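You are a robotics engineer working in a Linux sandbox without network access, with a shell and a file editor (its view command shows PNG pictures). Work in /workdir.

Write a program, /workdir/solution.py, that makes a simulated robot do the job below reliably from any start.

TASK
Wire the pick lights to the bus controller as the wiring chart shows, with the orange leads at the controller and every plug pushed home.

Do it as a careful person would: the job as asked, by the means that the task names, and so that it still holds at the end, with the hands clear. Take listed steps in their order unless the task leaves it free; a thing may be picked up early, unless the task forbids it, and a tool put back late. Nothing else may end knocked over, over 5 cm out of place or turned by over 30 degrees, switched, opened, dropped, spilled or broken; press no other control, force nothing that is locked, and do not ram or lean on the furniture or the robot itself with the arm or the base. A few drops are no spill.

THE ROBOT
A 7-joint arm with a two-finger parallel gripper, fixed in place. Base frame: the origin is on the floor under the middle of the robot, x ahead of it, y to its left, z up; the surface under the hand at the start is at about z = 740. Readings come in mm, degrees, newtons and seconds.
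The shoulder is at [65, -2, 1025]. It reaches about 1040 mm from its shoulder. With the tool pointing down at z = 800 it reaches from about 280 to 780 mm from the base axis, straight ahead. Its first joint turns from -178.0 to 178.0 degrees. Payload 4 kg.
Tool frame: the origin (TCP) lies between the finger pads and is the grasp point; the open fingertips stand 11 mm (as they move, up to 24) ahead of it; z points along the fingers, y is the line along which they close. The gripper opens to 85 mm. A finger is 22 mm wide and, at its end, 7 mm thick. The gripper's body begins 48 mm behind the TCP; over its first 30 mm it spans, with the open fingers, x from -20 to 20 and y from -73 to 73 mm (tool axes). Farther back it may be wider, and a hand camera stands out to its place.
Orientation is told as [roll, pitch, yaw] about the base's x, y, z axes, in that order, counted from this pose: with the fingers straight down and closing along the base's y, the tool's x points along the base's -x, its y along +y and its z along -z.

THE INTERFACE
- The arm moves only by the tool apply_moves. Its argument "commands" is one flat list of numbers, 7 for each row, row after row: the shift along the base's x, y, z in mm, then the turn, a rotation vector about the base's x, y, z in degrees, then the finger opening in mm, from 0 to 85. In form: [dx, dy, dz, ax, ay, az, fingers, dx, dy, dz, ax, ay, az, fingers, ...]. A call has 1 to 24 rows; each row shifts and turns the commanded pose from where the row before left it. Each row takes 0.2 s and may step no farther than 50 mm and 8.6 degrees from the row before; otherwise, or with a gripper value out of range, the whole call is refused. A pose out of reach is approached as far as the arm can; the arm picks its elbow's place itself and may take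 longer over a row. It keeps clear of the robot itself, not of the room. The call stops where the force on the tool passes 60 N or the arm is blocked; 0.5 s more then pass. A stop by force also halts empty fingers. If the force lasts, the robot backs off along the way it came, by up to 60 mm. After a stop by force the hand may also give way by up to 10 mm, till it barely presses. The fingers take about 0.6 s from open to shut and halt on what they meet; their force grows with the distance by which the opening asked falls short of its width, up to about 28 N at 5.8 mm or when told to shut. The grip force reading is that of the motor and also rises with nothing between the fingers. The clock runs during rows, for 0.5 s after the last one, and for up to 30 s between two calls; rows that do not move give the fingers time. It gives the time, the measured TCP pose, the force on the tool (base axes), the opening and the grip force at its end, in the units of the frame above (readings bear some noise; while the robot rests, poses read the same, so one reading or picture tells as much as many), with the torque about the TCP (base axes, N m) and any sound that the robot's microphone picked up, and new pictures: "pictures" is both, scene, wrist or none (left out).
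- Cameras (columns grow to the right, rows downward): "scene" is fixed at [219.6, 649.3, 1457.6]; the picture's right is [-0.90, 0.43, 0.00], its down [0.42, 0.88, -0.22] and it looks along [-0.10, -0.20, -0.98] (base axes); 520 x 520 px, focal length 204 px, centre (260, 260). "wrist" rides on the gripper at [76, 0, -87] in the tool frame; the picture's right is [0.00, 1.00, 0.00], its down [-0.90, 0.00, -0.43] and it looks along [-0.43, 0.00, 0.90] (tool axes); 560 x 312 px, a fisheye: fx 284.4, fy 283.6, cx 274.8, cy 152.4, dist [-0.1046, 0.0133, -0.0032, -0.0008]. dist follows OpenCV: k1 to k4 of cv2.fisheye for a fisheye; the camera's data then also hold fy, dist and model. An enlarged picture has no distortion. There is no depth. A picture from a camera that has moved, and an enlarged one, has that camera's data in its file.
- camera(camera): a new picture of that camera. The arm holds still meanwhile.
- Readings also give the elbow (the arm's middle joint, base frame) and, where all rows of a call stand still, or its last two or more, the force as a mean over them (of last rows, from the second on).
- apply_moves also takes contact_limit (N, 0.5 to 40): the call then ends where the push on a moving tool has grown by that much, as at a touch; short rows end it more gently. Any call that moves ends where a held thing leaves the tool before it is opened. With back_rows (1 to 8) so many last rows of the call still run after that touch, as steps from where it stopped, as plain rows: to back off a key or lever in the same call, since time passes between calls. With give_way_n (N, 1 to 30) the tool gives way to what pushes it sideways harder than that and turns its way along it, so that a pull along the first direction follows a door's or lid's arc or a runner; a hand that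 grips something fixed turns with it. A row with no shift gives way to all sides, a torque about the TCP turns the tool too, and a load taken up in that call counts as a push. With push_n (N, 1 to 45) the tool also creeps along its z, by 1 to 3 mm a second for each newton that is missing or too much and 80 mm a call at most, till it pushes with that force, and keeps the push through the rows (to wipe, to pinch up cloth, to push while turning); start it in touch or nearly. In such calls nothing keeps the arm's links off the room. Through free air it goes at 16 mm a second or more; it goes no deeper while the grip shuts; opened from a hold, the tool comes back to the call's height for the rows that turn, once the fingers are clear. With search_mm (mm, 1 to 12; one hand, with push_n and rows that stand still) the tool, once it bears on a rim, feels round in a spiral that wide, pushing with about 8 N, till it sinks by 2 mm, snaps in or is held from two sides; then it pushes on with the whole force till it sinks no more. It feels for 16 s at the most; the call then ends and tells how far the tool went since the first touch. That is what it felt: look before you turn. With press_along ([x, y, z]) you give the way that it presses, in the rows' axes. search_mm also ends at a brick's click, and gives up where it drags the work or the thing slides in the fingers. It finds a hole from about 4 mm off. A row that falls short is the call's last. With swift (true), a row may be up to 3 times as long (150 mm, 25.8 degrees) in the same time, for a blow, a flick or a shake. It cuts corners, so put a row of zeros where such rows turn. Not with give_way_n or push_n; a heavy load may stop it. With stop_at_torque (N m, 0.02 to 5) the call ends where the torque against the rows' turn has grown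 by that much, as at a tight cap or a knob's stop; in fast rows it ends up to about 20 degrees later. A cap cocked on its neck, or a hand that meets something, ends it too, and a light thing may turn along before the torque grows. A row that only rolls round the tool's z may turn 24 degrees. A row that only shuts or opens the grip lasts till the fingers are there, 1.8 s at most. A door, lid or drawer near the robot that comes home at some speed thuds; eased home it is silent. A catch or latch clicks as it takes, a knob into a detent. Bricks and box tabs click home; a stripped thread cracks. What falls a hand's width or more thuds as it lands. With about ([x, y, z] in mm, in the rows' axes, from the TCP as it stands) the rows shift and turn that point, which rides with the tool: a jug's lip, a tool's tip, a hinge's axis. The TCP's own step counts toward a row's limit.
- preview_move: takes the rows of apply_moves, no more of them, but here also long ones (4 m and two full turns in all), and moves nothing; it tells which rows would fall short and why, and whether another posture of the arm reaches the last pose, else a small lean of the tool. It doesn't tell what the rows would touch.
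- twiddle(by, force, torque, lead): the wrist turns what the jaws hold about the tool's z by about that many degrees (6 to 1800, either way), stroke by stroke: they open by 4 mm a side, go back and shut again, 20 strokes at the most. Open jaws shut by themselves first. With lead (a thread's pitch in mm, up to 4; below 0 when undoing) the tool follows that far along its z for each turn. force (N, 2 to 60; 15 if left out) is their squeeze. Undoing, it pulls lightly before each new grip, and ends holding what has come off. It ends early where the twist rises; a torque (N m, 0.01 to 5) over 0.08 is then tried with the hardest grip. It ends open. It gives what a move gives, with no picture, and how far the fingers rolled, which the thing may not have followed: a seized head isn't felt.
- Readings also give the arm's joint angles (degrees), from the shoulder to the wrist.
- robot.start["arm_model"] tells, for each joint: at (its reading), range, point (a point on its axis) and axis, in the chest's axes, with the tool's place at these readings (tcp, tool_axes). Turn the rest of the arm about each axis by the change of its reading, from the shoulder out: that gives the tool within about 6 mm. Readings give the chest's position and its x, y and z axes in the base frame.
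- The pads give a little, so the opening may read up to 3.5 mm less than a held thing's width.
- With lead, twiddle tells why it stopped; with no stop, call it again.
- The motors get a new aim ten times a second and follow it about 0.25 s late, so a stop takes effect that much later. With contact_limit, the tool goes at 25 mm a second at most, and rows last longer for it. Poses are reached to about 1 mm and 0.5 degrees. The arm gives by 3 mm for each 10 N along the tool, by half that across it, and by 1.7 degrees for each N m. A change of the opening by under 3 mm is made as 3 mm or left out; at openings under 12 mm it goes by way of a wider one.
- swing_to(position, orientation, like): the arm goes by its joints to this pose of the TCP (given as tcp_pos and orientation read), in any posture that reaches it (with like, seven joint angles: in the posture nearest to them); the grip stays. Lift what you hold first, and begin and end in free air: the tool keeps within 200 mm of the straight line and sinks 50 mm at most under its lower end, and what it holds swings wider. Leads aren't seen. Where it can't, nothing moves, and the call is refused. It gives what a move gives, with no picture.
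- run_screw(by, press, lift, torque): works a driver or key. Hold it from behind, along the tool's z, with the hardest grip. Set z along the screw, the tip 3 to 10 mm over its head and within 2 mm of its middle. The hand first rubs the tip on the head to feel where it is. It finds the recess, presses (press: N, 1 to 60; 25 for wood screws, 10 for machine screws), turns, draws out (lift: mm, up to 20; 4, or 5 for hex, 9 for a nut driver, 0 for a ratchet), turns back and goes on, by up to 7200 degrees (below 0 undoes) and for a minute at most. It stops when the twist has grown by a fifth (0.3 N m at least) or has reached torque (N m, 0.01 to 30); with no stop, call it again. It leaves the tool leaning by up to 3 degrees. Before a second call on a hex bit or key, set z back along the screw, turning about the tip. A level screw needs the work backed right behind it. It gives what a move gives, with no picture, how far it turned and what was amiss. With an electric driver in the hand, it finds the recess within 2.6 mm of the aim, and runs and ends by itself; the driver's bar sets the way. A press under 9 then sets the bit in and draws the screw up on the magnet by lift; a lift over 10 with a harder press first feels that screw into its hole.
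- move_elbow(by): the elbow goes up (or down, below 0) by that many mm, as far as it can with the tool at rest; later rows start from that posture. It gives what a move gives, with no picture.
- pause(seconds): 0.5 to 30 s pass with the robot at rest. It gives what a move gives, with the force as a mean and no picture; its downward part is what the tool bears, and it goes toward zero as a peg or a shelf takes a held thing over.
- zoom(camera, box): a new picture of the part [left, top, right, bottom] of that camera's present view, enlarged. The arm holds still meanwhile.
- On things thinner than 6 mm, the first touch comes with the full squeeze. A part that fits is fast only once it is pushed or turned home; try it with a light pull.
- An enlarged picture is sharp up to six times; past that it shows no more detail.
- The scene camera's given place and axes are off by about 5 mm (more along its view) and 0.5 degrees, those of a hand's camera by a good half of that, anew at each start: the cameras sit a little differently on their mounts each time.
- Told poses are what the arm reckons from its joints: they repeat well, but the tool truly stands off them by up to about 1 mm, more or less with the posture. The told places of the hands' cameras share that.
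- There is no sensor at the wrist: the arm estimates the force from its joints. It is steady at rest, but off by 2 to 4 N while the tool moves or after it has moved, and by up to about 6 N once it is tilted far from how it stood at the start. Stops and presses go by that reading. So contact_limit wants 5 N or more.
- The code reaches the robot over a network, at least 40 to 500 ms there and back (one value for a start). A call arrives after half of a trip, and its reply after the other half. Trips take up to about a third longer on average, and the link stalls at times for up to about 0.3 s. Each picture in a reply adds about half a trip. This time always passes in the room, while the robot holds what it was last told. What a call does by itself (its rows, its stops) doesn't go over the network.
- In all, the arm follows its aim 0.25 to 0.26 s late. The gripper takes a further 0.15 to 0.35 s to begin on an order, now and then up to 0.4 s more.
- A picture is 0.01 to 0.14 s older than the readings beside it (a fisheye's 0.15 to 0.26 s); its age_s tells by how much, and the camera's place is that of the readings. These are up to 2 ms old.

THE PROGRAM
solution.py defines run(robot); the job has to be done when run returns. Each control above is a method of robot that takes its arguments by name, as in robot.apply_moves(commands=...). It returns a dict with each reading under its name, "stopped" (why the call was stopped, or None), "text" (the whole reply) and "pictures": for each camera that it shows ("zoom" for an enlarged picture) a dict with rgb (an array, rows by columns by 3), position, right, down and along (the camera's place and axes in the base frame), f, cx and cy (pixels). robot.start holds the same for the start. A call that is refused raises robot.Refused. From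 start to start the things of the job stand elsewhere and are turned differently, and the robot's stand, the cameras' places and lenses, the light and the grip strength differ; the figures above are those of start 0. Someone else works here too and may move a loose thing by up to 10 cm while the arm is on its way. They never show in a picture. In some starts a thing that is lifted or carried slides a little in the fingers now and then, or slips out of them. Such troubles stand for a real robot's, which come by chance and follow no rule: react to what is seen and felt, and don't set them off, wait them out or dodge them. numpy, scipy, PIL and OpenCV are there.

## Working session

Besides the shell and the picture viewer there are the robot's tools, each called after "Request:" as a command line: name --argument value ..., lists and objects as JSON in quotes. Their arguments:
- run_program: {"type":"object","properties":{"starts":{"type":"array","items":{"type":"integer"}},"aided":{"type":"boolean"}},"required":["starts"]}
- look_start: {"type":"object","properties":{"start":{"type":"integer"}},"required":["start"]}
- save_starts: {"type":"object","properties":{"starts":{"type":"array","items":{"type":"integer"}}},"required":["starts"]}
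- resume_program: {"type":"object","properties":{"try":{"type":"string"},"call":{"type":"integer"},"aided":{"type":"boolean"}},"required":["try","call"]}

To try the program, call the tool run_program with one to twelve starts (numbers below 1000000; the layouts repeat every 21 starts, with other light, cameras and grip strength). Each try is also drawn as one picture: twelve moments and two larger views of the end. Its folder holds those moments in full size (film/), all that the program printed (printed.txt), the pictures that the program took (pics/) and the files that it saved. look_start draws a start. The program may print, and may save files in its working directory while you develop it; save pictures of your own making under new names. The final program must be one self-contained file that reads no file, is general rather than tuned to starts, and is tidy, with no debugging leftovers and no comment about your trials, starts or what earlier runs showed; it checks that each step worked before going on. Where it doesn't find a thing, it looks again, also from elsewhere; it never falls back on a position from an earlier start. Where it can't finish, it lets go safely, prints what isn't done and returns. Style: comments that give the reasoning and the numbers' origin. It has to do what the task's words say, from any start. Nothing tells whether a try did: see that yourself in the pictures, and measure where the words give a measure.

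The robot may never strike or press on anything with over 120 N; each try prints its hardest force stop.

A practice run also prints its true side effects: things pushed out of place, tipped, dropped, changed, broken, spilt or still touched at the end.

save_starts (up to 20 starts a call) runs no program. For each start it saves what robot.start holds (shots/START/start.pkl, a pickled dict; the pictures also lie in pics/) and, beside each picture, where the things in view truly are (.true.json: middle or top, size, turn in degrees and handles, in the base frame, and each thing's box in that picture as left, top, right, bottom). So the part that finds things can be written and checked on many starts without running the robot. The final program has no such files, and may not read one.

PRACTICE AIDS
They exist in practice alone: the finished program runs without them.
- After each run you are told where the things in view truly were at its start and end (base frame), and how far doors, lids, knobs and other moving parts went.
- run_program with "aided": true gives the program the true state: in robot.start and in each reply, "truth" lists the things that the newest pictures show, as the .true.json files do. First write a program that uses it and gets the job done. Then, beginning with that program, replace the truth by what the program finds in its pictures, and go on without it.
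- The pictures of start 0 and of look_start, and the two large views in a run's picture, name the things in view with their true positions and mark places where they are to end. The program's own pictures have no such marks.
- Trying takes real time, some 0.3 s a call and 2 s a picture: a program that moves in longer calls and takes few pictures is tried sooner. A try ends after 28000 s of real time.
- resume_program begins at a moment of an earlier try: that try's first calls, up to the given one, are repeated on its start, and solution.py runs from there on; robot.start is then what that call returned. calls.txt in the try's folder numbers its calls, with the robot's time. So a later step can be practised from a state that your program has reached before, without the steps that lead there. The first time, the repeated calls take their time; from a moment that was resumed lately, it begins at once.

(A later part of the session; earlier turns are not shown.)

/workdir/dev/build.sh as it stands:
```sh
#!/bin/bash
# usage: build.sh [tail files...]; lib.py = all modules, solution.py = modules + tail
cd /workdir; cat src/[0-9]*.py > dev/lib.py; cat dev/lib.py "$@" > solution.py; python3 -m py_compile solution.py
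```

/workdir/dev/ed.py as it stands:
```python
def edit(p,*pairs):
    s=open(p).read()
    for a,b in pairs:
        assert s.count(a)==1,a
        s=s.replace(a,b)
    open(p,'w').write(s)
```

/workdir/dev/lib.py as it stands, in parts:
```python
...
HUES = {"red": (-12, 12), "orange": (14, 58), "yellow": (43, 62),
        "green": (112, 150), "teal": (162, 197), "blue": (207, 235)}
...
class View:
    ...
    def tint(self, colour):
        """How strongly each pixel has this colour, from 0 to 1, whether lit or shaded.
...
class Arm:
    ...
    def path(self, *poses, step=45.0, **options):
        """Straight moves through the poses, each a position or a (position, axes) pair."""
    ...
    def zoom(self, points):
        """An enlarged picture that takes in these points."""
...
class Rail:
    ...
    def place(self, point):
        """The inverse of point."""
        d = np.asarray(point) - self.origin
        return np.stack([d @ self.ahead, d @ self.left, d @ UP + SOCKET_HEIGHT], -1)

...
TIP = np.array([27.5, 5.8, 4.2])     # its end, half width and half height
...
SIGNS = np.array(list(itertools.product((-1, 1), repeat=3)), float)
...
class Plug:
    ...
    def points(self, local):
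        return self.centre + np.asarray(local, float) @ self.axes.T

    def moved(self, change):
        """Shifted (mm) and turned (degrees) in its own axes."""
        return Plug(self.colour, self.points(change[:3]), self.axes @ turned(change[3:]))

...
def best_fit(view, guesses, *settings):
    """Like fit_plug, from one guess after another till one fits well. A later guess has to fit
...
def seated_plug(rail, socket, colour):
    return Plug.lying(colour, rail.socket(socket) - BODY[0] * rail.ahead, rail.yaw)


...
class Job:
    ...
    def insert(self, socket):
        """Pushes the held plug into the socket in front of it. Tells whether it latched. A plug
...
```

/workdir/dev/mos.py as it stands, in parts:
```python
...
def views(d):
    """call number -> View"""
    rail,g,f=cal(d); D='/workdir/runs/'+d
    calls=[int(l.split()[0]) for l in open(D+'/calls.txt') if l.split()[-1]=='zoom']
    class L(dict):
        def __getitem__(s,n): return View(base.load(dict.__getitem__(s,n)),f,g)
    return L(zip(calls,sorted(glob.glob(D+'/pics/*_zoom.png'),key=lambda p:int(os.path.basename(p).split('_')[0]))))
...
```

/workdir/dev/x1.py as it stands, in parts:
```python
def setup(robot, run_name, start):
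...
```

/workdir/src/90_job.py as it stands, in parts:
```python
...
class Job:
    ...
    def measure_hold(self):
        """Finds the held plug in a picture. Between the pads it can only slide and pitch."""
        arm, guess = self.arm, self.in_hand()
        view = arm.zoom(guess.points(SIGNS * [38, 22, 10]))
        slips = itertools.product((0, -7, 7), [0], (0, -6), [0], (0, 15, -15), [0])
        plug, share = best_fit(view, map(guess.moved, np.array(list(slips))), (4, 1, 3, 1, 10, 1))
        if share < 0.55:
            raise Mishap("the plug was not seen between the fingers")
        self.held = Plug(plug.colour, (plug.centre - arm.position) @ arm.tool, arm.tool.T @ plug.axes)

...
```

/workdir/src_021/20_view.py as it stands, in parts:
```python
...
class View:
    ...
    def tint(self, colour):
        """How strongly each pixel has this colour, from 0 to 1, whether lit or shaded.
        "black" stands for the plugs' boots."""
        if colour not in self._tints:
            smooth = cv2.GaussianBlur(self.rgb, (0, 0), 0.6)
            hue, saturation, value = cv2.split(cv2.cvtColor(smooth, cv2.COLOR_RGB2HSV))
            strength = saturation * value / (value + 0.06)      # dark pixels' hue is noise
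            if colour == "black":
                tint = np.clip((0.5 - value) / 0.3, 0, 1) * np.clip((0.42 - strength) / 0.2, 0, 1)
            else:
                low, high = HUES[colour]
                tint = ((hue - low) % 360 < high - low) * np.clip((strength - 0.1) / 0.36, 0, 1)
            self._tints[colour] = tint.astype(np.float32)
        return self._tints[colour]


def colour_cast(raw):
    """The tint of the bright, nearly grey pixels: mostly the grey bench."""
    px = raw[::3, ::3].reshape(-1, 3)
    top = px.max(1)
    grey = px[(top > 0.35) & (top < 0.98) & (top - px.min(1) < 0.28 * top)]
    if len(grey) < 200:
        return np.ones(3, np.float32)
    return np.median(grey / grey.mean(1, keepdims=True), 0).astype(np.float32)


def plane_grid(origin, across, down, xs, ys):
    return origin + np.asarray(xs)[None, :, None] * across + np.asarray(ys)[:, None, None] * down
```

```bash
cd /workdir && n=$(grep -n 'press False' runs/026_start40/dev.txt | head -1 | cut -d: -f1); sed -n "$((n-22)),$((n+60))p" runs/026_start40/dev.txt | cut -c1-130; grep -E '^gaps|push_from' runs/026_start40/dev.txt
```

```text
   #239 t339 apply -72.0 315.0 198.0 F -1 1 1 w 27.6 0.0 J 69 57 -53 54 -120 -77 -68 
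   #240 zoom
find_plugs   orange (-11,371,8|-15)0.86 (5,435,8|-16)0.81 
find_again (-11,371,8|-15) strays 0 
   #241 t341 apply -56.2 384.7 149.8 F -1 1 2 w 27.6 0.0 J 86 66 -42 38 -113 -80 -85 
   #242 t342 apply -54.9 383.0 95.3 F -1 0 3 w 27.6 0.0 J 85 70 -41 42 -111 -76 -90 
   #243 zoom
locate   (-12,371,8|-14) 0.93 roll -0 pitch 0 
   #244 t344 apply -34.1 377.2 49.4 F -2 1 1 w 27.6 0.1 J 84 74 -40 40 -110 -72 -89 
   #245 t345 apply -22.9 374.1 28.6 F -2 0 3 w 27.6 0.0 J 83 76 -40 39 -109 -70 -88 
   #246 t346 apply -23.0 374.2 28.7 F -2 0 3 w 18.9 42.6 J 83 76 -40 39 -109 -70 -88 
   #247 t348 apply -70.5 374.8 91.1 F -0 1 1 w 18.9 43.0 J 83 67 -41 49 -110 -73 -94 
   #248 t352 apply -76.5 73.2 90.8 F -2 1 1 w 18.9 42.6 J 41 46 -45 106 -96 -41 -93 
   #249 t354 apply -50.0 72.6 56.7 F -2 3 3 w 18.9 42.6 J 42 51 -41 103 -91 -39 -95 
   #250 zoom
measure_hold [-0.4 -0.  26.4] pitch -34.3 
   #251 t356 apply -47.2 73.9 57.5 F -2 2 2 w 18.9 43.0 J 44 51 -40 108 -75 -41 -111 
   #252 t358 apply -35.7 73.4 53.6 F -19 -2 2 w 18.9 43.2 J 43 52 -40 104 -79 -40 -106 
   #253 t359 apply -35.0 73.6 54.0 F -25 -2 4 w 18.9 43.3 J 43 52 -40 104 -80 -40 -105 
   #254 t361 apply -33.8 73.4 54.1 F -32 -4 6 w 18.9 42.7 J 43 52 -40 103 -81 -40 -104 
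   #255 t362 apply -32.4 73.3 54.6 F -37 -5 9 w 18.9 42.8 J 43 52 -40 103 -83 -40 -102 
   #256 t363 apply -32.5 73.2 54.3 F -1 1 -5 w 18.9 42.6 J 43 52 -40 104 -79 -40 -106 
press False 
   #257 zoom
measure_hold [-0.5  0.4 26.7] pitch -35.7 
   #258 t366 apply -32.0 73.2 55.2 F -2 1 1 w 27.6 0.0 J 43 52 -40 103 -81 -40 -104 
   #259 t367 apply -82.5 73.0 138.1 F -1 1 2 w 27.6 0.0 J 42 39 -44 111 -90 -41 -102 
   #260 t369 apply -21.8 0.3 173.8 F -1 1 0 w 27.6 0.0 J 27 57 -68 71 -122 -76 -46 
   #261 zoom
   #262 t371 apply -55.9 -50.3 197.5 F -1 1 0 w 27.6 0.1 J 13 45 -70 96 -114 -58 -58 
   #263 zoom
gaps {4: 3.9, 5: 0.0, 6: -0.1, 7: None} 
   #264 t372 apply -58.3 72.9 149.6 F -0 -1 1 w 27.6 0.1 J 35 58 -66 74 -123 -76 -54 
   #265 t373 apply -57.6 72.7 127.5 F 0 0 2 w 27.6 0.0 J 35 59 -65 75 -122 -74 -55 
   #266 t375 apply -53.0 73.6 77.2 F -1 -0 1 w 27.6 0.0 J 36 63 -62 76 -119 -69 -57 
   #267 t376 apply -50.6 72.4 52.9 F -0 0 1 w 27.6 0.1 J 36 65 -61 77 -116 -67 -59 
   #268 t378 apply -50.3 72.4 53.2 F 0 0 2 w 10.5 42.8 J 36 65 -61 77 -116 -67 -59 
   #269 t380 apply -49.8 72.7 51.9 F -22 -4 6 w 10.5 42.6 J 36 66 -61 75 -117 -69 -57 
   #270 t381 apply -49.4 72.9 51.9 F -29 -4 7 w 10.5 42.7 J 36 66 -61 74 -118 -69 -56 
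   #271 t382 apply -49.0 73.3 52.0 F -37 -6 9 w 10.5 43.2 J 37 67 -61 74 -118 -70 -56 
   #272 t383 apply -48.6 73.6 52.0 F -41 -7 11 w 10.5 42.6 J 37 67 -61 73 -119 -71 -55 
   #273 t384 apply -49.4 73.6 52.4 F -4 0 2 w 10.5 42.5 J 36 65 -61 77 -117 -67 -58 
press False 
   #274 t386 apply -47.4 72.6 52.3 F -1 0 0 w 28.5 0.1 J 36 65 -61 77 -116 -67 -58 
   #275 t387 apply -54.9 72.3 135.5 F 0 0 1 w 28.5 0.0 J 35 58 -64 74 -122 -74 -55 
push_from_behind 4 3.9 
   #276 t389 apply -22.0 0.3 174.1 F -0 1 2 w 28.5 0.1 J 27 57 -67 71 -122 -76 -46 
   #277 zoom
   #278 t390 apply -57.0 -50.1 197.3 F -0 1 1 w 28.5 0.0 J 12 46 -70 97 -114 -58 -58 
   #279 zoom
gaps {4: 3.1, 5: 0.0, 6: -0.2, 7: None} 
   #280 t392 apply -56.4 72.7 149.1 F -0 0 0 w 28.5 0.1 J 35 57 -65 73 -124 -76 -54 
   #281 t393 apply -56.7 72.8 128.0 F -1 0 2 w 28.5 0.0 J 35 59 -65 75 -122 -74 -56 
   #282 t394 apply -52.3 72.7 76.9 F -2 0 2 w 28.5 0.0 J 36 63 -62 77 -119 -69 -57 
   #283 t396 apply -50.0 72.9 52.7 F -0 0 1 w 28.5 0.1 J 36 65 -60 77 -117 -67 -58 
   #284 t398 apply -50.0 72.9 53.0 F -1 0 1 w 10.5 42.7 J 36 65 -60 77 -117 -67 -58 
   #285 t399 apply -49.1 73.5 52.4 F -20 -4 8 w 10.5 42.5 J 37 66 -60 75 -118 -69 -56 
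   #286 t400 apply -48.7 73.8 52.5 F -28 -4 8 w 10.5 42.6 J 37 66 -61 74 -119 -69 -55 
   #287 t402 apply -48.7 74.0 52.6 F -33 -5 10 w 10.5 42.9 J 37 66 -61 73 -119 -70 -55 
   #288 t403 apply -48.2 74.3 52.6 F -40 -6 11 w 10.5 42.8 J 37 67 -61 72 -120 -71 -54 
   #289 t404 apply -49.0 74.1 52.5 F -3 0 2 w 10.5 42.6 J 36 65 -60 76 -118 -67 -57  heard: snap
press False 
   #290 t405 apply -47.0 73.0 53.3 F -1 1 1 w 27.9 0.0 J 36 65 -60 76 -118 -67 -57 
   #291 t407 apply -54.0 72.9 134.9 F -2 0 1 w 27.9 0.0 J 35 59 -65 74 -122 -75 -54 
push_from_behind 4 3.1 
   #292 t408 apply -22.0 -0.7 173.6 F -1 0 1 w 27.9 0.1 J 28 56 -66 71 -123 -76 -46 
   #293 zoom
   #294 t410 apply -56.7 -50.0 198.2 F -2 1 1 w 27.9 0.0 J 12 46 -70 96 -114 -58 -57 
   #295 zoom
gaps {4: 2.5, 5: 0.0, 6: -0.2, 7: None} 
   #296 t412 apply -56.5 73.6 149.0 F -1 -1 0 w 27.9 0.1 J 36 57 -64 73 -124 -76 -54 
   #297 t412 apply -55.6 72.6 127.9 F -0 -0 1 w 27.9 0.1 J 35 59 -64 75 -122 -73 -56 
   #298 t414 apply -51.8 73.0 76.6 F -1 1 2 w 27.9 0.0 J 36 63 -61 76 -119 -69 -57 
   #299 t416 apply -48.9 73.3 53.2 F 0 -0 1 w 27.9 0.0 J 36 65 -60 77 -118 -67 -58 
   #300 t417 apply -48.8 73.3 53.4 F 1 -1 1 w 10.5 42.8 J 36 65 -60 77 -118 -67 -58 
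   #301 t418 apply -47.5 73.6 52.3 F -18 -2 5 w 10.5 42.6 J 37 66 -60 74 -119 -68 -56 
   #302 t420 apply -47.2 73.7 52.1 F -26 -4 7 w 10.5 42.7 J 37 66 -60 73 -119 -69 -55 
   #303 t421 apply -46.9 73.8 51.4 F -33 -5 9 w 10.5 42.6 J 37 66 -60 73 -119 -70 -54 
   #304 t422 apply -46.5 73.8 51.3 F -40 -6 9 w 10.5 43.2 J 38 67 -60 72 -120 -71 -54 
   #305 t423 apply -47.6 73.3 52.2 F -4 0 0 w 10.5 42.8 J 37 65 -60 76 -118 -67 -57 
press False 
   #306 t424 apply -45.8 72.1 53.1 F -2 1 1 w 28.5 0.2 J 36 65 -60 76 -118 -67 -57 
   #307 t426 apply -53.1 73.2 135.2 F -1 -0 -0 w 28.5 0.0 J 36 59 -64 73 -123 -75 -54 
gaps {4: 3.9, 5: 0.0, 6: -0.1, 7: None} 
push_from_behind 4 3.9 
gaps {4: 3.1, 5: 0.0, 6: -0.2, 7: None} 
push_from_behind 4 3.1 
gaps {4: 2.5, 5: 0.0, 6: -0.2, 7: None} 
push_from_behind 4 2.5 
gaps {4: 1.3, 5: 0.0, 6: -0.3, 7: None} 
push_from_behind 4 1.3 
gaps {4: 1.6, 5: 0.0, 6: -0.3, 7: None} 
gaps {0: 0.3, 1: 0.1, 2: -0.0, 3: 0.0} 
gaps {4: 1.4, 5: 0.3, 6: 0.0, 7: -0.3} 
gaps {8: 0.5, 9: 0.2, 10: 0.0, 11: -0.1} 
```

```bash
cd /workdir && python3 dev/mos.py 0.9 2 026_start40:250,257,261,263 ; grep -B6 -A3 '^press' runs/026_start40/dev.txt | grep -E 'measure_hold|press|snap' | head -40 | cut -c1-130
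```

```text
measure_hold [-1.4  0.2 20.8] pitch -11.7 
   #44 t70 apply -20.8 272.9 57.0 F -13 -4 4 w 18.9 42.8 J 62 74 -63 50 -109 -75 -64  heard: snap
press True 
measure_hold [-0.2  0.1 20.6] pitch -13.4 
   #70 t105 apply -21.1 127.1 56.8 F -13 -2 6 w 19.2 43.5 J 45 61 -50 75 -118 -58 -62  heard: snap
press True 
measure_hold [-1.9  0.3 23. ] pitch -15.4 
   #96 t141 apply -21.7 27.1 57.9 F -17 -2 4 w 18.9 42.8 J 33 58 -51 85 -115 -52 -59  heard: snap
press True 
measure_hold [-0.5  0.  20.9] pitch -11.2 
   #120 t174 apply -19.2 -127.1 56.2 F -10 0 3 w 19.2 42.3 J 15 61 -56 84 -118 -56 -41  heard: snap
press True 
measure_hold [-0.6  0.1 20.9] pitch -11.8 
   #146 t208 apply -18.8 -273.2 56.3 F -19 1 5 w 19.2 43.2 J 1 63 -57 79 -119 -57 -22  heard: snap
press True 
measure_hold [-2.  -0.  20.9] pitch -10.9 
   #171 t245 apply -19.9 -26.9 56.2 F -19 -2 3 w 18.9 42.7 J 27 60 -53 82 -120 -56 -49  heard: snap
press True 
measure_hold [-1.5 -0.1 20.5] pitch -11.0 
   #201 t285 apply -19.6 -173.3 55.9 F -12 -0 5 w 18.9 42.2 J 10 60 -54 84 -121 -54 -34  heard: snap
press True 
measure_hold [-1.8  0.3 21.3] pitch -11.5 
   #227 t324 apply -20.1 -227.4 56.6 F -10 1 3 w 19.2 43.3 J 3 64 -61 82 -115 -58 -30  heard: snap
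press True 
press False 
measure_hold [-0.5  0.4 26.7] pitch -35.7 
press False 
   #289 t404 apply -49.0 74.1 52.5 F -3 0 2 w 10.5 42.6 J 36 65 -60 76 -118 -67 -57  heard: snap
press False 
press False 
press False 
measure_hold [-0.8 -0.1 21.1] pitch -11.6 
   #347 t478 apply -21.1 227.3 58.0 F -15 -5 6 w 19.2 43.2 J 57 68 -54 58 -118 -69 -62  heard: snap
press True 
   #395 t548 apply -18.9 173.4 57.7 F -33 -8 7 w 18.9 42.9 J 52 65 -51 64 -122 -65 -59  heard: snap
press True 
measure_hold [-1.5  0.2 22.4] pitch -11.3 
   #415 t576 apply -20.2 -72.8 57.7 F -11 0 3 w 19.2 42.9 J 18 64 -62 84 -111 -60 -49  heard: snap
press True 
```

View /workdir/v/a.png

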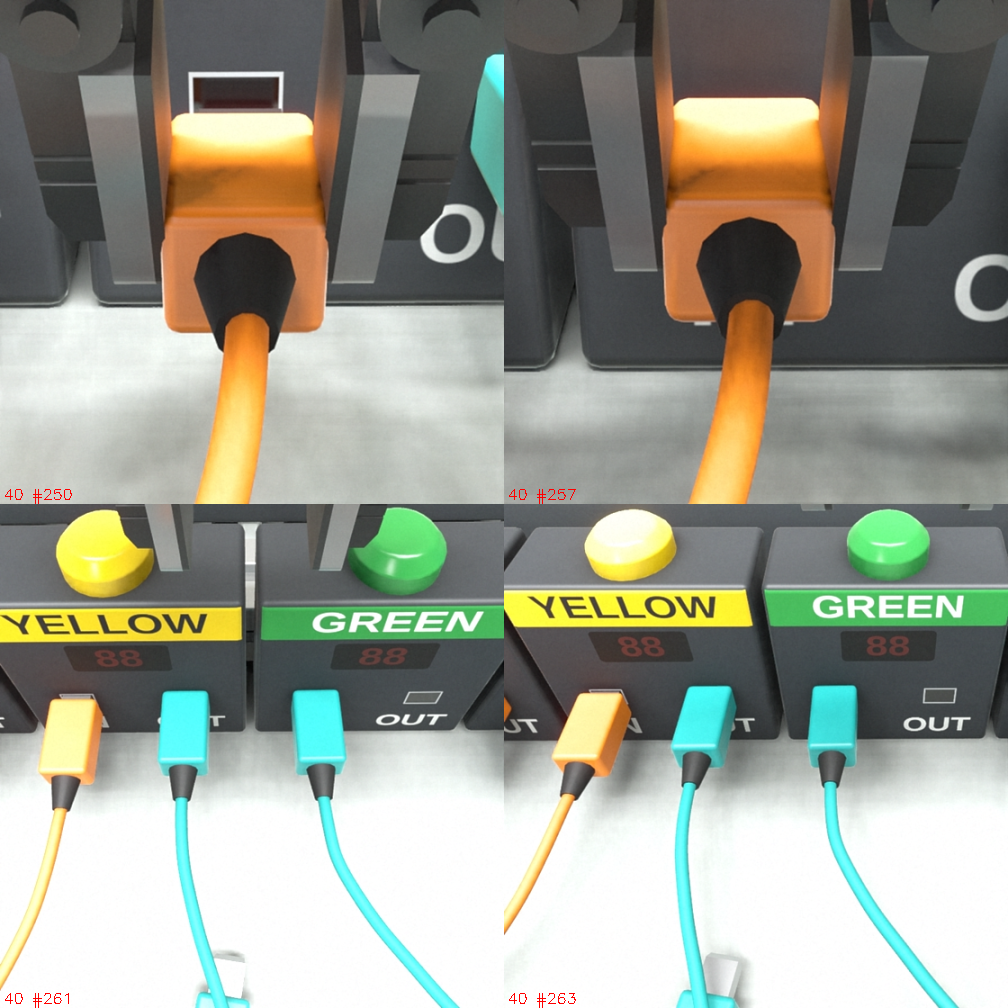

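```bash
cd /workdir && cat > dev/x4.py <<'EOF'


def run(robot):
    arm, rail, job = setup(robot, '026_start40', 40)
    arm.opening = 0.0 if arm.width < 22 else 28.0
    r = robot.camera(camera='wrist')
    for t in r['truth']:
        if 'orange plug' in t['name']:
            print({k: v for k, v in t.items() if k not in ('box', 'boxes')})
            print(rail.place(t['centre']).round(1), 'in tool', ((np.array(t['centre']) - arm.position) @ arm.tool).round(1), 'tool lean', np.degrees(np.arccos(-arm.tool[2, 2])))
EOF
dev/build.sh dev/x1.py dev/x4.py; tail -3 runs/026_start40/calls.txt
```

```text
425 588.9 s apply_moves
426 589.0 s zoom
427 591.3 s apply_moves
```

Request:
save_starts --starts '[40]'

```text
shots/40: start.pkl, pics/000_scene.true.json, pics/000_wrist.true.json
```

Request:
resume_program --try "026_start40" --call 249 --aided true

```text
start 40: the program ran to its end; ended at 355 s after 1 calls; force stops 0; side effects: pl orange0 lead b is still touched; picture: runs/028_start40/film.png
truly, at the start (base frame, mm): orange lead middle [30.0, 740.0, 744.0]; orange plug middle [111.0, 824.0, 748.0], turned -60.0 degrees; orange plug middle [144.0, 767.0, 748.0], turned -60.0 degrees; teal lead middle [208.0, 393.0, 744.0]; teal plug middle [280.0, 482.0, 748.0], turned -55.0 degrees; teal plug middle [317.0, 435.0, 748.0], turned -52.0 degrees; teal lead middle [445.0, 41.0, 743.0]; teal plug middle [458.0, 157.0, 748.0], turned -23.0 degrees; teal plug middle [519.0, 132.0, 748.0], turned -23.0 degrees; teal lead middle [470.0, 229.0, 744.0]; teal plug middle [532.0, 321.0, 748.0], turned -43.0 degrees; teal plug middle [580.0, 277.0, 748.0], turned -43.0 degrees; teal lead middle [333.0, 385.0, 744.0]; teal plug middle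 [422.0, 462.0, 748.0], turned -67.0 degrees; teal plug middle [448.0, 401.0, 748.0], turned -67.0 degrees; orange lead middle [251.0, 446.0, 747.0]
truly, at the end (base frame, mm): orange lead middle [186.0, 519.0, 752.0]; orange plug middle [131.0, 667.0, 748.0], turned -3.0 degrees; orange plug middle [336.0, 537.0, 776.0], turned -45.0 degrees; teal lead middle [196.0, 407.0, 744.0]; teal plug middle [234.0, 531.0, 748.0], turned -35.0 degrees; teal plug middle [318.0, 435.0, 748.0], turned -54.0 degrees; teal lead middle [466.0, 283.0, 761.0]; teal plug middle [525.0, 379.0, 776.0], turned -45.0 degrees; teal plug middle [563.0, 341.0, 776.0], turned -45.0 degrees; teal lead middle [441.0, 334.0, 764.0]; teal plug middle [422.0, 482.0, 776.0], turned -44.0 degrees; teal plug middle [595.0, 309.0, 776.0], turned -46.0 degrees; teal lead middle [363.0, 391.0, 759.0]; teal plug middle [383.0, 521.0, 776.0], turned -45.0 degrees; teal plug middle [492.0, 412.0, 776.0], turned -45.0 degrees; orange lead middle [188.0, 565.0, 760.0]
{'name': 'orange plug', 'centre': [131.0, 667.0, 748.0], 'size': [19.0, 16.0, 57.0], 'yaw': -3.0, 'tilt': 90, 'foot_top_z': [740.0, 756.0]}
[-91.6 309.    7.3] in tool [ 59.9 236.4  24.8] tool lean 27.800165515078785
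{'name': 'orange plug', 'centre': [336.0, 537.0, 776.0], 'size': [19.0, 16.0, 57.0], 'yaw': -45.0, 'tilt': 90, 'foot_top_z': [768.0, 784.0]}
[-38.3  72.2  35.3] in tool [-0.4 -0.4 24.5] tool lean 27.800165515078785
```

```bash
cd /workdir && grep -l measure_hold dev/t*.py; cat dev/t10.py; cat dev/base.py | head -30
```

```text
dev/t9.py
import sys; sys.path.insert(0,'/workdir/dev')
from t7 import *
from replay import COL
from multiprocessing import Pool
def finals(d):
    z=[]; last=None
    for l in open('/workdir/runs/%s/dev.txt'%d):
        m=re.match(r'   #(\d+) zoom',l)
        if m: z.append(int(m.group(1)))
        elif l.startswith('gaps'):
            if l.count(':')==12 and 'None' not in l: last=z
            z=[]
        elif not l.startswith('   #'): z=[]
    return last or []
def one(d):
    try: rail,g,f=cal(d)
    except FileNotFoundError: return []
    V=views(d); out=[]
    for n in finals(d):
        v=V[n]; a,l,h=rail.place(v.origin)
        if a<-130: continue
        group=int(round((200-l)/200)); rows=[]
        for s in range(4*group,4*group+4):
            home=seated_plug(rail,s,COL[s]); row=[]
            for doubt in ((5,0.7,0.3,1,1.5,1.5),(5,2,0.1,0.5,0.5,4),(5,2,2,0.5,0.5,4)):
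                p,sh=best_fit(v,[home.moved(np.r_[-o,np.zeros(5)]) for o in (1,8)],doubt)
                off=(p.centre-home.centre)@home.axes
                sight=(v.origin-p.centre)@home.axes; off=off-sight*off[2]/sight[2]
                row+=[-off[0],off[1],wrap(p.yaw-rail.yaw),sh]
            rows.append(row)
        out.append((d,n,group,np.array(rows)))
    return out
if __name__=='__main__':
    ds=[os.path.basename(p) for p in sorted(glob.glob('/workdir/runs/01[456]_*'))]
    R=sum(Pool(2).map(one,ds),[]); np.set_printoptions(suppress=True,linewidth=200,precision=2)
    A=np.concatenate([r[3] for r in R]); T=np.concatenate([r[3]-np.median(r[3],0) for r in R]); print(len(T))
    for k in (0,4,8): print(np.percentile(np.c_[A[:,k],T[:,k],T[:,k+1],A[:,k+2],A[:,k+3]],[0,1,5,50,95,99,99.7,100],axis=0).T)
    for d,n,g,r in R:
        t=r-np.median(r,0)
        for i in range(4):
            if max(t[i,4],t[i,8])>0.7 or abs(r[i,10])>2: print(d,n,4*g+i,r[i].round(1),t[i,[0,4,8]].round(1))
import numpy as np, cv2, pickle, json
from scipy.spatial.transform import Rotation as Rot
R0=np.diag([-1.,1.,-1.])
def Rof(o): return Rot.from_euler('xyz',o,degrees=True).as_matrix()@R0
def rays(p,uv):
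    uv=np.atleast_2d(np.asarray(uv,float))
    x=(uv[:,0]-p['cx'])/p['f']; y=(uv[:,1]-p['cy'])/p.get('fy',p['f'])
    if p.get('model')=='fisheye':
        td=np.hypot(x,y); t=td.copy(); k=p['dist']
        for _ in range(10):
            t2=t*t
            t-= (t*(1+t2*(k[0]+t2*(k[1]+t2*(k[2]+t2*k[3]))))-td)/(1+t2*(3*k[0]+t2*(5*k[1]+t2*(7*k[2]+9*t2*k[3]))))
        s=np.sin(t)/np.maximum(td,1e-9); d=np.c_[x*s,y*s,np.cos(t)]
    else:
        d=np.c_[x,y,np.ones_like(x)]; d/=np.linalg.norm(d,axis=1)[:,None]
    return d@np.array([p['right'],p['down'],p['along']])
def proj(p,P):
    P=np.asarray(P,float); c=(P-np.asarray(p['position']))@np.array([p['right'],p['down'],p['along']]).T
    if p.get('model')=='fisheye':
        r=np.hypot(c[...,0],c[...,1]); t=np.arctan2(r,c[...,2]); k=p['dist']; t2=t*t
        s=t*(1+t2*(k[0]+t2*(k[1]+t2*(k[2]+t2*k[3]))))/np.maximum(r,1e-9)
    else: s=1/c[...,2]
    return np.stack([p['cx']+p['f']*c[...,0]*s,p['cy']+p.get('fy',p['f'])*c[...,1]*s],-1)
def onz(p,uv,z):
    d=rays(p,uv); o=np.asarray(p['position']); return o+d*((z-o[2])/d[:,2])[:,None]
def tri(obs):
    A=np.zeros((3,3)); b=np.zeros(3)
    for p,uv in obs:
        d=rays(p,uv)[0]; M=np.eye(3)-np.outer(d,d); A+=M; b+=M@np.asarray(p['position'])
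    return np.linalg.solve(A,b)
```

```bash
cd /workdir && cat dev/t9.py dev/t7.py dev/draw.py | cut -c1-220; nproc
```

```text
import sys; sys.path.insert(0,'/workdir/dev')
from t7 import *
from multiprocessing import Pool
def holds(d):
    out=[]; z=None
    for l in open('/workdir/runs/%s/dev.txt'%d):
        m=re.match(r'   #(\d+) zoom',l)
        if m: z=int(m.group(1))
        elif l.startswith('next_step'): sock=int(re.search(r'-> (\d+)',l).group(1))
        elif l.startswith(('measure_hold','MISHAP in measure_hold')): out.append((z,sock,l.strip()))
    return out
def one(d):
    try: rail,g,f=cal(d)
    except FileNotFoundError: return []
    V=views(d); out=[]
    for n,sock,line in holds(d):
        col='orange' if sock in (0,1,3,4) else 'teal'; v=V[n]
        guess=seated_plug(rail,sock,col).moved(np.r_[-23.5,np.zeros(5)]); row=[]
        slips=[(0,0,0),(-7,0,0),(0,-6,0),(0,0,15),(0,0,-15),(7,0,0),(0,6,0),(0,-6,15),(0,-6,-15)]
        for p,s in (fit_plug(v,guess,(4,1,3,1,10,1)),best_fit(v,(guess.moved(np.array([x,0,z,0,t,0.])) for x,z,t in slips),(4,1,3,1,10,1))):
            row+=[*(p.centre-guess.centre)@guess.axes,wrap(p.yaw-rail.yaw),np.degrees(np.arcsin(p.axes[2,1])),np.degrees(np.arcsin(p.axes[2,0])),s]
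        out.append((d,n,row))
    return out
if __name__=='__main__':
    ds=[os.path.basename(p) for p in sorted(glob.glob('/workdir/runs/01[45]_*'))]
    R=sum(Pool(2).map(one,ds),[]); T=np.array([r[2] for r in R]); np.set_printoptions(suppress=True,linewidth=200,precision=2)
    print(np.percentile(T[:,7:],[0,2,10,50,90,98,100],axis=0).T)
    for d,n,r in R:
        r=np.array(r)
        if np.abs(r[7:10]-r[:3]).max()>1 or r[13]<0.7 or abs(r[12])>5: print(d,n,r[:6].round(1),r[6].round(2),r[7:13].round(1),r[13].round(2))
import sys; sys.path.insert(0,'/workdir/dev')
from mos import *
def picks(d):
    """(find_again zoom, locate zoom, plug as found again, logged line)"""
    out=[]; z=[]; fa=None
    for l in open('/workdir/runs/%s/dev.txt'%d):
        m=re.match(r'   #(\d+) zoom',l)
        if m: z.append(int(m.group(1)))
        elif l.startswith('find_again'):
            a,b,h,y=map(float,re.match(r'find_again \((-?\d+),(-?\d+),(-?\d+)\|(-?\d+)\)',l).groups()); fa=(z[-1],a,b,h,y)
        elif l.startswith('next_step'): sock=int(re.search(r'-> (\d+)',l).group(1))
        elif l.startswith('locate'): out.append((fa,z[-1],'orange' if sock in (0,1,3,4) else 'teal',l.strip()))
    return out
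def overlay(v,plug,k=1.0,half=45):
    im=np.ascontiguousarray(v.picture['rgb']).copy(); s=3
    im=cv2.resize(im,None,fx=s,fy=s,interpolation=cv2.INTER_CUBIC)
    for part in SHAPES:
        uv=plug.outline(v,part)[1]; cv2.polylines(im,[np.int32(np.rint((uv+0.5)*s-0.5))],True,(255,0,255),1,cv2.LINE_AA)
    c=v.pixels(plug.centre)*s; r=half*v.focal[0]/np.linalg.norm(plug.centre-v.origin)*s
    M=np.float32([[200/r,0,200-200/r*c[0]],[0,200/r,200-200/r*c[1]]])
    return np.ascontiguousarray(cv2.warpAffine(im,M,(400,400),flags=cv2.INTER_AREA)[::-1,::-1])
if __name__=='__main__':
    ims=[]
    for a in sys.argv[1:]:
        d,cs=a.split(':'); rail,g,f=cal(d); V=views(d)
        for (n0,A,B,H,Y),n1,col,line in picks(d):
            if n1 in map(int,cs.split(',')):
                guess=Plug.lying(col,rail.point(A,B,8),rail.yaw+Y)
                p,s=locate([V[n1],V[n0]],guess); print(line, '|', rail.place(p.centre).round(1), s)
                q,s=fit_plug([V[n1],V[n0]],guess,(5,5,0.5,2,2,10)); print('   flat', rail.place(q.centre).round(1), s)
                ims+=[overlay(V[n1],p),overlay(V[n0],p),overlay(V[n1],q),overlay(V[n0],q)]
    draw.save('a.png',ims,4)
from lib import *
import lib
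def overlay(v,plugs,k=2,crop=None):
    im=cv2.resize(v.picture['rgb'],None,fx=k,fy=k,interpolation=cv2.INTER_CUBIC)
    for p in plugs:
        for part in lib.SHAPES: cv2.polylines(im,[np.round((p.outline(v,part)[1]*k+(k-1)/2)*16).astype(np.int32)],True,(255,0,0),1,cv2.LINE_AA,4)
    if crop:
        u=(v.pixels(plugs[0].centre)*k).astype(int); w,h=crop; im=np.pad(im,((2000,2000),(2000,2000),(0,0)))
        im=im[u[1]+2000-h//2:u[1]+2000+h//2,u[0]+2000-w//2:u[0]+2000+w//2]
    return im
def save(name,ims,n=None):
    n=n or len(ims); H=max(i.shape[0] for i in ims); W=max(i.shape[1] for i in ims)
    ims=[np.pad(i,((0,H-i.shape[0]),(0,W-i.shape[1]),(0,0))) for i in ims]
    while len(ims)%n: ims.append(np.zeros_like(ims[0]))
    cv2.imwrite('/workdir/v/'+name,np.vstack([np.hstack(ims[j:j+n]) for j in range(0,len(ims),n)])[...,::-1])
2
```

```bash
cd /workdir && cat > dev/t16.py <<'EOF'
import sys; sys.path.insert(0,'/workdir/dev')
from t9 import *
import lib
def first_holds(d):
    out=[]; z=None; fresh=False
    for l in open('/workdir/runs/%s/dev.txt'%d):
        m=re.match(r'   #(\d+) zoom',l)
        if m: z=int(m.group(1))
        elif l.startswith('next_step'): sock=int(re.search(r'-> (\d+)',l).group(1)); fresh=True
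        elif l.startswith(('measure_hold','MISHAP in measure_hold')) and fresh: out.append((z,sock)); fresh=False
    return out
SL=np.array(list(itertools.product((0, -7, 7), [0], (0, -6), [0], (0, 15, -15), [0])))
def glare(v,col):
    raw=cv2.GaussianBlur(np.asarray(v.picture['rgb'],np.float32)/255,(0,0),0.6)
    hue,sat,val=cv2.split(cv2.cvtColor(cv2.GaussianBlur(v.rgb,(0,0),0.6),cv2.COLOR_RGB2HSV))
    _,rs,rv=cv2.split(cv2.cvtColor(raw,cv2.COLOR_RGB2HSV))
    low,high=HUES[col]
    if col=='orange': high=75
    g=((hue-low)%360<high-low)*np.clip((np.minimum(sat,rs)-0.04)/0.1,0,1)*np.clip((rv-0.9)/0.07,0,1)
    return np.maximum(v.tint(col),g).astype(np.float32)
def one(d):
    rail,g,f=cal(d); V=views(d); out=[]
    for n,sock in first_holds(d):
        col='orange' if sock in (0,1,3,4) else 'teal'; v=V[n]
        guess=seated_plug(rail,sock,col).moved(np.r_[-23.5,np.zeros(5)]); row=[]
        for k in range(2):
            if k: v._tints[col]=glare(v,col)
            p,s=best_fit(v,map(guess.moved,SL),(4,1,3,1,10,1))
            tip=(p.points([TIP[0],0,0])-guess.points([TIP[0],0,0]))@guess.axes
            row+=[*tip,np.degrees(np.arcsin(p.axes[2,0])),s]
        out.append((d,n,col,row))
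    return out
if __name__=='__main__':
    ds=[os.path.basename(p) for p in sorted(glob.glob('/workdir/runs/016_*')+glob.glob('/workdir/runs/02[16]_*'))]
    R=sum(Pool(2).map(one,ds),[]); T=np.array([r[3] for r in R]); np.set_printoptions(suppress=True,linewidth=200,precision=2)
    print(len(T)); print(np.percentile(T,[0,1,5,25,50,75,95,99,100],axis=0).T)
    for d,n,c,r in R:
        r=np.array(r)
        if max(abs(r[3]),abs(r[8]))>3.5 or abs(r[3]-r[8])>2: print(d,n,c,r[:5].round(2),r[5:].round(2))
EOF
dev/build.sh; time python3 dev/t16.py
```

```text
431
[[-1.1  -0.72 -0.37  0.21  0.63  0.97  1.48  1.79  3.69]
 [-1.47 -1.31 -0.87 -0.32  0.08  0.52  1.29  2.19  3.04]
 [-5.52 -1.67 -1.12 -0.5  -0.01  0.43  1.43  1.96  7.8 ]
 [-6.47 -1.45 -0.68 -0.19  0.15  0.44  2.64  4.93 22.09]
 [ 0.63  0.7   0.72  0.75  0.95  0.96  0.96  0.96  0.96]
 [-1.1  -0.72 -0.38  0.21  0.63  0.96  1.46  1.79  3.72]
 [-1.47 -1.31 -0.87 -0.32  0.08  0.52  1.29  2.19  3.04]
 [-1.88 -1.49 -1.1  -0.49 -0.01  0.43  1.41  1.96  7.8 ]
 [-2.71 -0.99 -0.66 -0.19  0.15  0.44  2.61  4.93 22.09]
 [ 0.63  0.71  0.72  0.75  0.95  0.96  0.96  0.96  0.96]]
016_start24 214 teal [-0.07  0.03  1.74  3.76  0.94] [-0.07  0.03  1.74  3.76  0.94]
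016_start24 280 orange [0.13 0.46 2.79 5.57 0.7 ] [0.13 0.46 2.79 5.57 0.7 ]
016_start29 140 orange [ 1.49 -0.04 -4.98 -5.81  0.75] [ 1.13 -0.01 -0.52 -0.28  0.78]
016_start29 188 teal [0.45 0.13 0.64 4.6  0.95] [0.45 0.13 0.64 4.6  0.95]
021_start25 212 teal [ 0.85  0.08  3.71 10.2   0.94] [ 0.85  0.08  3.71 10.2   0.94]
021_start28 174 orange [ 3.69  0.29 -0.24  6.39  0.71] [ 3.72  0.29 -0.28  6.37  0.71]
021_start28 198 orange [-0.5   0.67  7.8  22.09  0.63] [-0.5   0.67  7.8  22.09  0.63]
021_start29 344 orange [ 0.98  0.02 -4.28 -5.65  0.73] [ 0.67  0.04 -0.14 -0.49  0.78]
021_start35 234 teal [ 0.54 -0.35  1.95  4.83  0.95] [ 0.54 -0.35  1.95  4.83  0.95]
026_start25 138 teal [0.47 0.11 1.66 4.47 0.96] [0.47 0.11 1.66 4.47 0.96]
026_start40 250 orange [ 2.05 -0.24 -5.52 -6.47  0.64] [ 2.05 -0.21  0.03  0.31  0.78]
026_start43 333 teal [0.8  0.29 1.69 4.13 0.93] [0.8  0.29 1.69 4.13 0.93]
026_start44 220 teal [ 0.61 -0.83  1.53  3.87  0.95] [ 0.61 -0.83  1.53  3.87  0.95]
026_start46 143 teal [1.07 0.54 1.9  4.61 0.95] [1.07 0.54 1.9  4.61 0.95]
026_start47 124 teal [0.32 0.65 1.97 4.97 0.95] [0.32 0.65 1.97 4.97 0.95]
026_start49 284 teal [ 1.07 -0.25  2.14  3.91  0.96] [ 1.07 -0.25  2.14  3.91  0.96]
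real	0m38.685s
user	1m1.273s
sys	0m3.667s
```

```bash
cd /workdir && n=$(grep -n 'MISHAP' runs/026_start48/dev.txt | head -1 | cut -d: -f1); sed -n "$((n-22)),$((n+14))p" runs/026_start48/dev.txt | cut -c1-130; grep -E '^gaps|push_from' runs/026_start50/dev.txt; grep -h '^gaps' runs/026_start*/dev.txt | grep -oE ': -?[0-9.]+' | sort -k2 -g | uniq -c | tr '\n' ' '
```

```text
survey (-112,-228,8|-26) (-72,-314,8|40) (-82,-170,8|-27) (-83,-52,8|31) (-30,-364,8|40) 
rank_pairings   (-15,-127,36|0)-(-83,-52,8|31) (-112,-228,8|-26)-(-82,-170,8|-27) (-72,-314,8|40)-(-30,-364,8|40) margin 30.4 [0.7
next_step ==== (-83,-52,8|31) -> 5 [0.7s]
   #293 t453 apply -30.8 -52.9 177.1 F -0 0 1 w 14.8 0.0 J 17 62 -68 58 -122 -84 -25 
   #294 zoom
find_plugs   teal (-80,-170,8|-27)0.81 (-88,-48,8|36)0.45 
find_again (-88,-48,8|36) strays 92 
   #295 t455 apply -93.6 -114.0 270.2 F 1 -1 -1 w 14.8 0.0 J 6 53 -75 63 -127 -90 -21 
   #296 zoom
   #297 t457 apply -208.3 11.3 303.6 F 1 1 2 w 14.8 0.1 J -13 31 -93 106 -127 -60 -50 
   #298 zoom
   #299 t459 move_ -207.7 11.1 303.6 F 1 0 2 w 14.8 0.0 J -14 25 -87 106 -135 -54 -43 
   #300 t461 apply -208.5 -240.3 303.5 F 2 2 2 w 14.8 0.0 J -39 43 -91 95 -131 -62 -11 
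   #301 zoom
look_round (-88,-48,8|36) mate (-15,-127,36|0) len 360 room [0, 0] [1.0s]
   #302 t464 apply -105.9 -58.9 149.7 F 2 1 2 w 28.1 0.1 J 0 60 -76 85 -121 -68 1 
   #303 t466 apply -105.6 -61.0 100.7 F 1 2 0 w 28.1 0.0 J 0 63 -73 88 -117 -63 0 
   #304 zoom
locate   (-93,-52,37|33) 0.57 roll -8 pitch 3 
   #305 t467 apply -101.5 -58.2 80.4 F 0 1 0 w 28.1 0.0 J 1 64 -70 88 -116 -61 -3 
   #306 t469 apply -97.3 -55.3 56.1 F 0 1 0 w 28.1 0.0 J 2 66 -68 88 -114 -59 -4 
   #307 t471 apply -97.4 -55.4 56.3 F 0 1 0 w 0.0 36.0 J 2 66 -68 88 -114 -59 -4 
MISHAP in pick the fingers shut to 0.0 mm, which is not a plug's width
   #308 t472 apply -97.4 -55.4 56.4 F 0 1 0 w 14.8 0.1 J 2 66 -68 88 -114 -59 -4 
   #309 t474 apply -110.5 -65.4 136.0 F 1 2 0 w 14.8 0.0 J 0 60 -75 87 -120 -66 0 
   #310 t476 apply -114.3 -269.7 298.9 F 1 1 2 w 14.8 0.1 J -3 53 -71 49 -129 -95 1 
   #311 zoom
find_plugs   teal (-82,-170,8|-28)0.89 (-112,-228,8|-27)0.88 (-31,-364,8|40)0.87 (-73,-314,8|40)0.84 (-89,-28,8|36)0.67 
   #312 t478 apply -112.8 0.6 300.0 F -0 0 -0 w 14.8 0.0 J 16 46 -70 65 -134 -90 -30 
   #313 zoom
find_plugs   teal (-112,-229,8|-27)0.82 (-88,-41,8|37)0.77 (-82,-171,8|-28)0.67 
survey (-112,-228,8|-27) (-82,-170,8|-28) (-73,-314,8|40) (-88,-41,8|37) (-31,-364,8|40) 
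rank_pairings   (-15,-127,36|0)-(-88,-41,8|37) (-112,-228,8|-27)-(-82,-170,8|-28) (-73,-314,8|40)-(-31,-364,8|40) margin 28.7 [0.7
next_step ==== (-88,-41,8|37) -> 5 [0.7s]
   #314 t481 apply -36.0 -42.6 176.4 F 1 1 0 w 14.8 0.1 J 18 59 -63 60 -127 -81 -25 
   #315 zoom
find_plugs   teal (-81,-170,8|-27)0.76 (-92,-38,8|39)0.62 
gaps {0: -0.3, 1: 0.0, 2: 1.1, 3: 0.1} 
push_from_behind 2 1.1 
gaps {0: -0.2, 1: 0.0, 2: 0.9, 3: 0.1} 
gaps {4: 0.0, 5: -0.0, 6: 0.1, 7: 0.2} 
gaps {8: -0.0, 9: 0.0, 10: 0.1, 11: 0.1} 
      1 : -0.5       5 : -0.3      10 : -0.2      12 : -0.1      14 : -0.0      54 : 0.0      25 : 0.1      15 : 0.2       9 : 0.3       5 : 0.4       3 : 0.5       2 : 0.6       1 : 0.9       1 : 1.1       1 : 1.3       1 : 1.4       1 : 1.6       1 : 2.5       1 : 3.1       1 : 3.9 
```

```bash
cd /workdir && n=$(grep -n 'next_step.*-> 2' runs/026_start50/dev.txt | tail -1 | cut -d: -f1); sed -n "$((n)),$((n+30))p" runs/026_start50/dev.txt | cut -c1-130;  n=$(grep -n '^gaps' runs/026_start50/dev.txt | head -1 | cut -d: -f1); sed -n "$((n-3)),$((n+14))p" runs/026_start50/dev.txt | cut -c1-130
```

```text
next_step ==== (-66,93,8|0) -> 2 [1.4s]
   #30 t59 apply -13.7 93.9 177.0 F -1 0 1 w 85.3 0.1 J 40 65 -68 47 -118 -88 -38 
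   #31 zoom
find_plugs   teal (-67,26,8|0)0.96 (-67,93,8|0)0.94 
find_again (-67,93,8|0) strays 0 
   #32 t61 apply -88.3 93.3 150.8 F 0 2 -1 w 28.0 0.0 J 29 58 -70 80 -114 -72 -59 
   #33 t62 apply -87.1 94.1 100.8 F 0 0 1 w 28.0 0.0 J 30 61 -67 83 -110 -67 -62 
   #34 zoom
locate   (-66,92,8|0) 0.96 roll 0 pitch 1 
   #35 t64 apply -76.5 92.3 51.4 F -2 1 1 w 28.0 0.0 J 31 66 -64 83 -106 -64 -63 
   #36 t66 apply -71.4 93.3 27.6 F -0 -0 1 w 28.0 0.0 J 32 68 -62 82 -104 -62 -64 
   #37 t68 apply -71.1 93.5 28.3 F -0 1 1 w 19.2 30.0 J 32 68 -62 82 -105 -62 -64 
   #38 t70 apply -75.0 92.6 90.2 F 1 -0 0 w 19.2 29.7 J 30 63 -66 81 -109 -67 -61 
   #39 t72 apply -69.7 174.1 91.2 F -0 0 0 w 19.2 29.3 J 41 65 -65 72 -111 -70 -62 
   #40 t74 apply -43.8 172.4 56.4 F 0 2 1 w 19.2 29.8 J 43 70 -64 67 -108 -69 -59 
   #41 zoom
measure_hold [-0.9 -0.9 20.9] pitch -11.2 
   #42 t75 apply -37.3 173.5 56.8 F 1 2 -1 w 19.2 29.8 J 43 70 -64 65 -109 -70 -58 
   #43 t78 apply -20.2 173.9 56.6 F -9 -2 3 w 19.2 29.7 J 45 72 -63 59 -109 -72 -54  heard: snap
   #44 t79 apply -19.9 174.0 56.7 F -18 -5 5 w 19.2 30.0 J 45 72 -63 58 -110 -72 -54 
   #45 t81 apply -19.5 174.2 56.1 F -27 -6 6 w 19.2 29.4 J 45 72 -63 57 -110 -73 -53 
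   #46 t82 apply -19.7 173.9 55.6 F -3 -0 0 w 19.2 29.8 J 45 72 -63 59 -109 -71 -55 
press True 
   #47 t83 apply -18.5 173.9 56.8 F -1 -0 0 w 28.0 0.2 J 45 72 -63 59 -109 -71 -54 
   #48 t85 apply -33.9 174.1 135.3 F 0 0 1 w 28.0 0.1 J 44 65 -66 59 -114 -77 -53 
   #49 t87 apply -112.6 270.5 299.2 F -1 -0 0 w 28.0 0.1 J 62 57 -68 34 -121 -102 -50 
   #50 zoom
find_plugs   orange (-72,194,8|27)0.84 (-102,253,8|27)0.78 (-4,381,8|-17)0.75 (16,444,8|-18)0.74 
find_plugs   teal (-63,33,8|-31)0.74 
   #51 t90 apply -113.5 -0.6 300.1 F -2 0 0 w 28.0 0.2 J 20 50 -80 65 -126 -94 -39 
   #52 zoom
   #329 t531 apply -34.0 -226.8 134.8 F -1 -0 0 w 28.0 0.1 J 3 60 -61 67 -126 -67 -15 
   #330 t534 apply -22.5 199.6 173.7 F -1 -0 -1 w 28.0 0.1 J 53 63 -55 42 -127 -83 -42 
   #331 zoom
gaps {0: -0.3, 1: 0.0, 2: 1.1, 3: 0.1} 
   #332 t536 apply -54.6 172.9 150.0 F 0 -1 0 w 28.0 0.0 J 47 61 -56 55 -128 -79 -46 
   #333 t537 apply -54.4 173.2 127.2 F 2 -1 -1 w 28.0 0.1 J 47 62 -56 56 -128 -77 -47 
   #334 t539 apply -50.4 173.0 76.3 F -0 -1 -1 w 28.0 0.1 J 47 66 -54 58 -125 -72 -49 
   #335 t541 apply -47.7 173.2 52.5 F -0 -0 -2 w 28.0 0.2 J 47 68 -53 59 -124 -70 -49 
   #336 t542 apply -48.0 172.8 53.7 F -1 -1 -0 w 10.4 29.4 J 47 68 -53 59 -124 -70 -49 
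   #337 t544 apply -47.2 173.5 52.2 F -16 -4 4 w 10.4 30.0 J 47 69 -53 56 -125 -71 -47 
   #338 t545 apply -47.0 173.6 52.1 F -24 -5 6 w 10.4 29.0 J 48 69 -53 55 -125 -72 -47 
   #339 t547 apply -46.7 174.0 52.0 F -31 -8 8 w 10.4 29.9 J 48 69 -53 54 -126 -73 -46 
   #340 t548 apply -46.2 174.0 51.7 F -33 -7 9 w 10.4 29.2 J 48 70 -53 53 -126 -74 -45 
   #341 t549 apply -47.2 173.2 52.5 F -1 -0 1 w 10.4 29.9 J 47 68 -53 58 -125 -70 -48 
press False 
   #342 t551 apply -45.1 172.7 53.3 F 1 -2 -0 w 28.0 0.1 J 47 68 -53 58 -125 -70 -49 
   #343 t552 apply -52.7 172.4 135.3 F 1 0 -0 w 28.0 0.2 J 47 62 -56 56 -128 -77 -46 
push_from_behind 2 1.1 
```

```bash
cd /workdir && cat > /tmp/e3.py <<'EOF'
import sys; sys.path.insert(0,'/workdir/dev')
from ed import edit
edit('/workdir/src/20_view.py',
('''            smooth = cv2.GaussianBlur(self.rgb, (0, 0), 0.6)
            hue, saturation, value = cv2.split(cv2.cvtColor(smooth, cv2.COLOR_RGB2HSV))
''','''            hue, saturation, value = hsv(self.rgb)
'''),
('''        return self._tints[colour]

''','''        return self._tints[colour]

    def allow_for_glare(self, colour):
        """Adds to a colour's tint the pixels that are bleached to a trace of it, as the top of a
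        plug is right under a lamp. Plain white must not count, with or without white balance."""
        hue, saturation, _ = hsv(self.rgb)
        _, raw_saturation, raw_value = hsv(np.float32(self.picture["rgb"]) / 255)
        low, high = HUES[colour]
        trace = np.clip((np.minimum(saturation, raw_saturation) - 0.04) / 0.1, 0, 1)
        bleached = (low < hue) * (hue < high + 15) * trace * np.clip((raw_value - 0.9) / 0.07, 0, 1)
        self._tints[colour] = np.maximum(self.tint(colour), np.float32(bleached))


def hsv(rgb):
    return cv2.split(cv2.cvtColor(cv2.GaussianBlur(rgb, (0, 0), 0.6), cv2.COLOR_RGB2HSV))

'''))
edit('/workdir/src/90_job.py',
('''        view = arm.zoom(guess.points(SIGNS * [38, 22, 10]))
''','''        view = arm.zoom(guess.points(SIGNS * [38, 22, 10]))
        view.allow_for_glare(guess.colour)
'''))
edit('/workdir/dev/t16.py',("if k: v._tints[col]=glare(v,col)","if k: v.allow_for_glare(col)"))
EOF
python3 /tmp/e3.py; sed -i 's/        trace = np.clip((np.minimum/        faint = np.clip((np.minimum/; s/(hue < high + 15) \* trace/(hue < high + 15) * faint/' src/20_view.py; dev/build.sh; python3 dev/t16.py | grep -v teal
```

```text
431
[[-1.1  -0.72 -0.37  0.21  0.63  0.97  1.48  1.79  3.69]
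 [-1.47 -1.31 -0.87 -0.32  0.08  0.52  1.29  2.19  3.04]
 [-5.52 -1.67 -1.12 -0.5  -0.01  0.43  1.43  1.96  7.8 ]
 [-6.47 -1.45 -0.68 -0.19  0.15  0.44  2.64  4.93 22.09]
 [ 0.63  0.7   0.72  0.75  0.95  0.96  0.96  0.96  0.96]
 [-1.1  -0.72 -0.38  0.21  0.63  0.96  1.46  1.79  3.72]
 [-1.47 -1.31 -0.87 -0.32  0.08  0.52  1.29  2.19  3.04]
 [-1.88 -1.49 -1.1  -0.49 -0.01  0.43  1.41  1.96  7.8 ]
 [-2.71 -0.99 -0.66 -0.19  0.15  0.44  2.61  4.93 22.09]
 [ 0.63  0.71  0.72  0.75  0.95  0.96  0.96  0.96  0.96]]
016_start24 280 orange [0.13 0.46 2.79 5.57 0.7 ] [0.13 0.46 2.79 5.57 0.7 ]
016_start29 140 orange [ 1.49 -0.04 -4.98 -5.81  0.75] [ 1.13 -0.01 -0.52 -0.28  0.78]
021_start28 174 orange [ 3.69  0.29 -0.24  6.39  0.71] [ 3.72  0.29 -0.28  6.37  0.71]
021_start28 198 orange [-0.5   0.67  7.8  22.09  0.63] [-0.5   0.67  7.8  22.09  0.63]
021_start29 344 orange [ 0.98  0.02 -4.28 -5.65  0.73] [ 0.67  0.04 -0.14 -0.49  0.78]
026_start40 250 orange [ 2.05 -0.24 -5.52 -6.47  0.64] [ 2.05 -0.21  0.03  0.31  0.78]
```

```bash
cd /workdir && grep -h 'MISHAP' runs/01[4-6]_*/dev.txt runs/02[16]_*/dev.txt | sed 's/MISHAP in //' | sort | uniq -c | sort -rn; grep -h '^locate' runs/01[4-6]_*/dev.txt runs/02[16]_*/dev.txt | grep -oE 'roll -?[0-9]+' | awk '{v=$2<0?-$2:$2; print int(v/3)*3}' | sort -n | uniq -c | tr '\n' ';'; grep -l 'slipped' runs/0*/dev.txt | tr '\n' ' '
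```

```text
     58 plug_in there is no room to take the plug
     13 shift_lead the fingers came down on something
      8 pick the fingers came down on something
      7 pick a cable lies over the plug
      5 carry the plug slipped out of the fingers
      2 wire the plugs could not all be put in
      2 shift_lead the arm did not reach the place
      1 pick the plug is no longer where it was seen
      1 pick the fingers shut to 21.7 mm, which is not a plug's width
      1 pick the fingers shut to 0.0 mm, which is not a plug's width
      1 measure_rail the sockets could not be located
      1 measure_hold the plug was not seen between the fingers
      1 insert the plug has slid too far in the fingers
    660 0;     51 3;      7 6;runs/013_start13/dev.txt runs/014_start17/dev.txt runs/021_start29/dev.txt runs/021_start34/dev.txt runs/026_start46/dev.txt 
```

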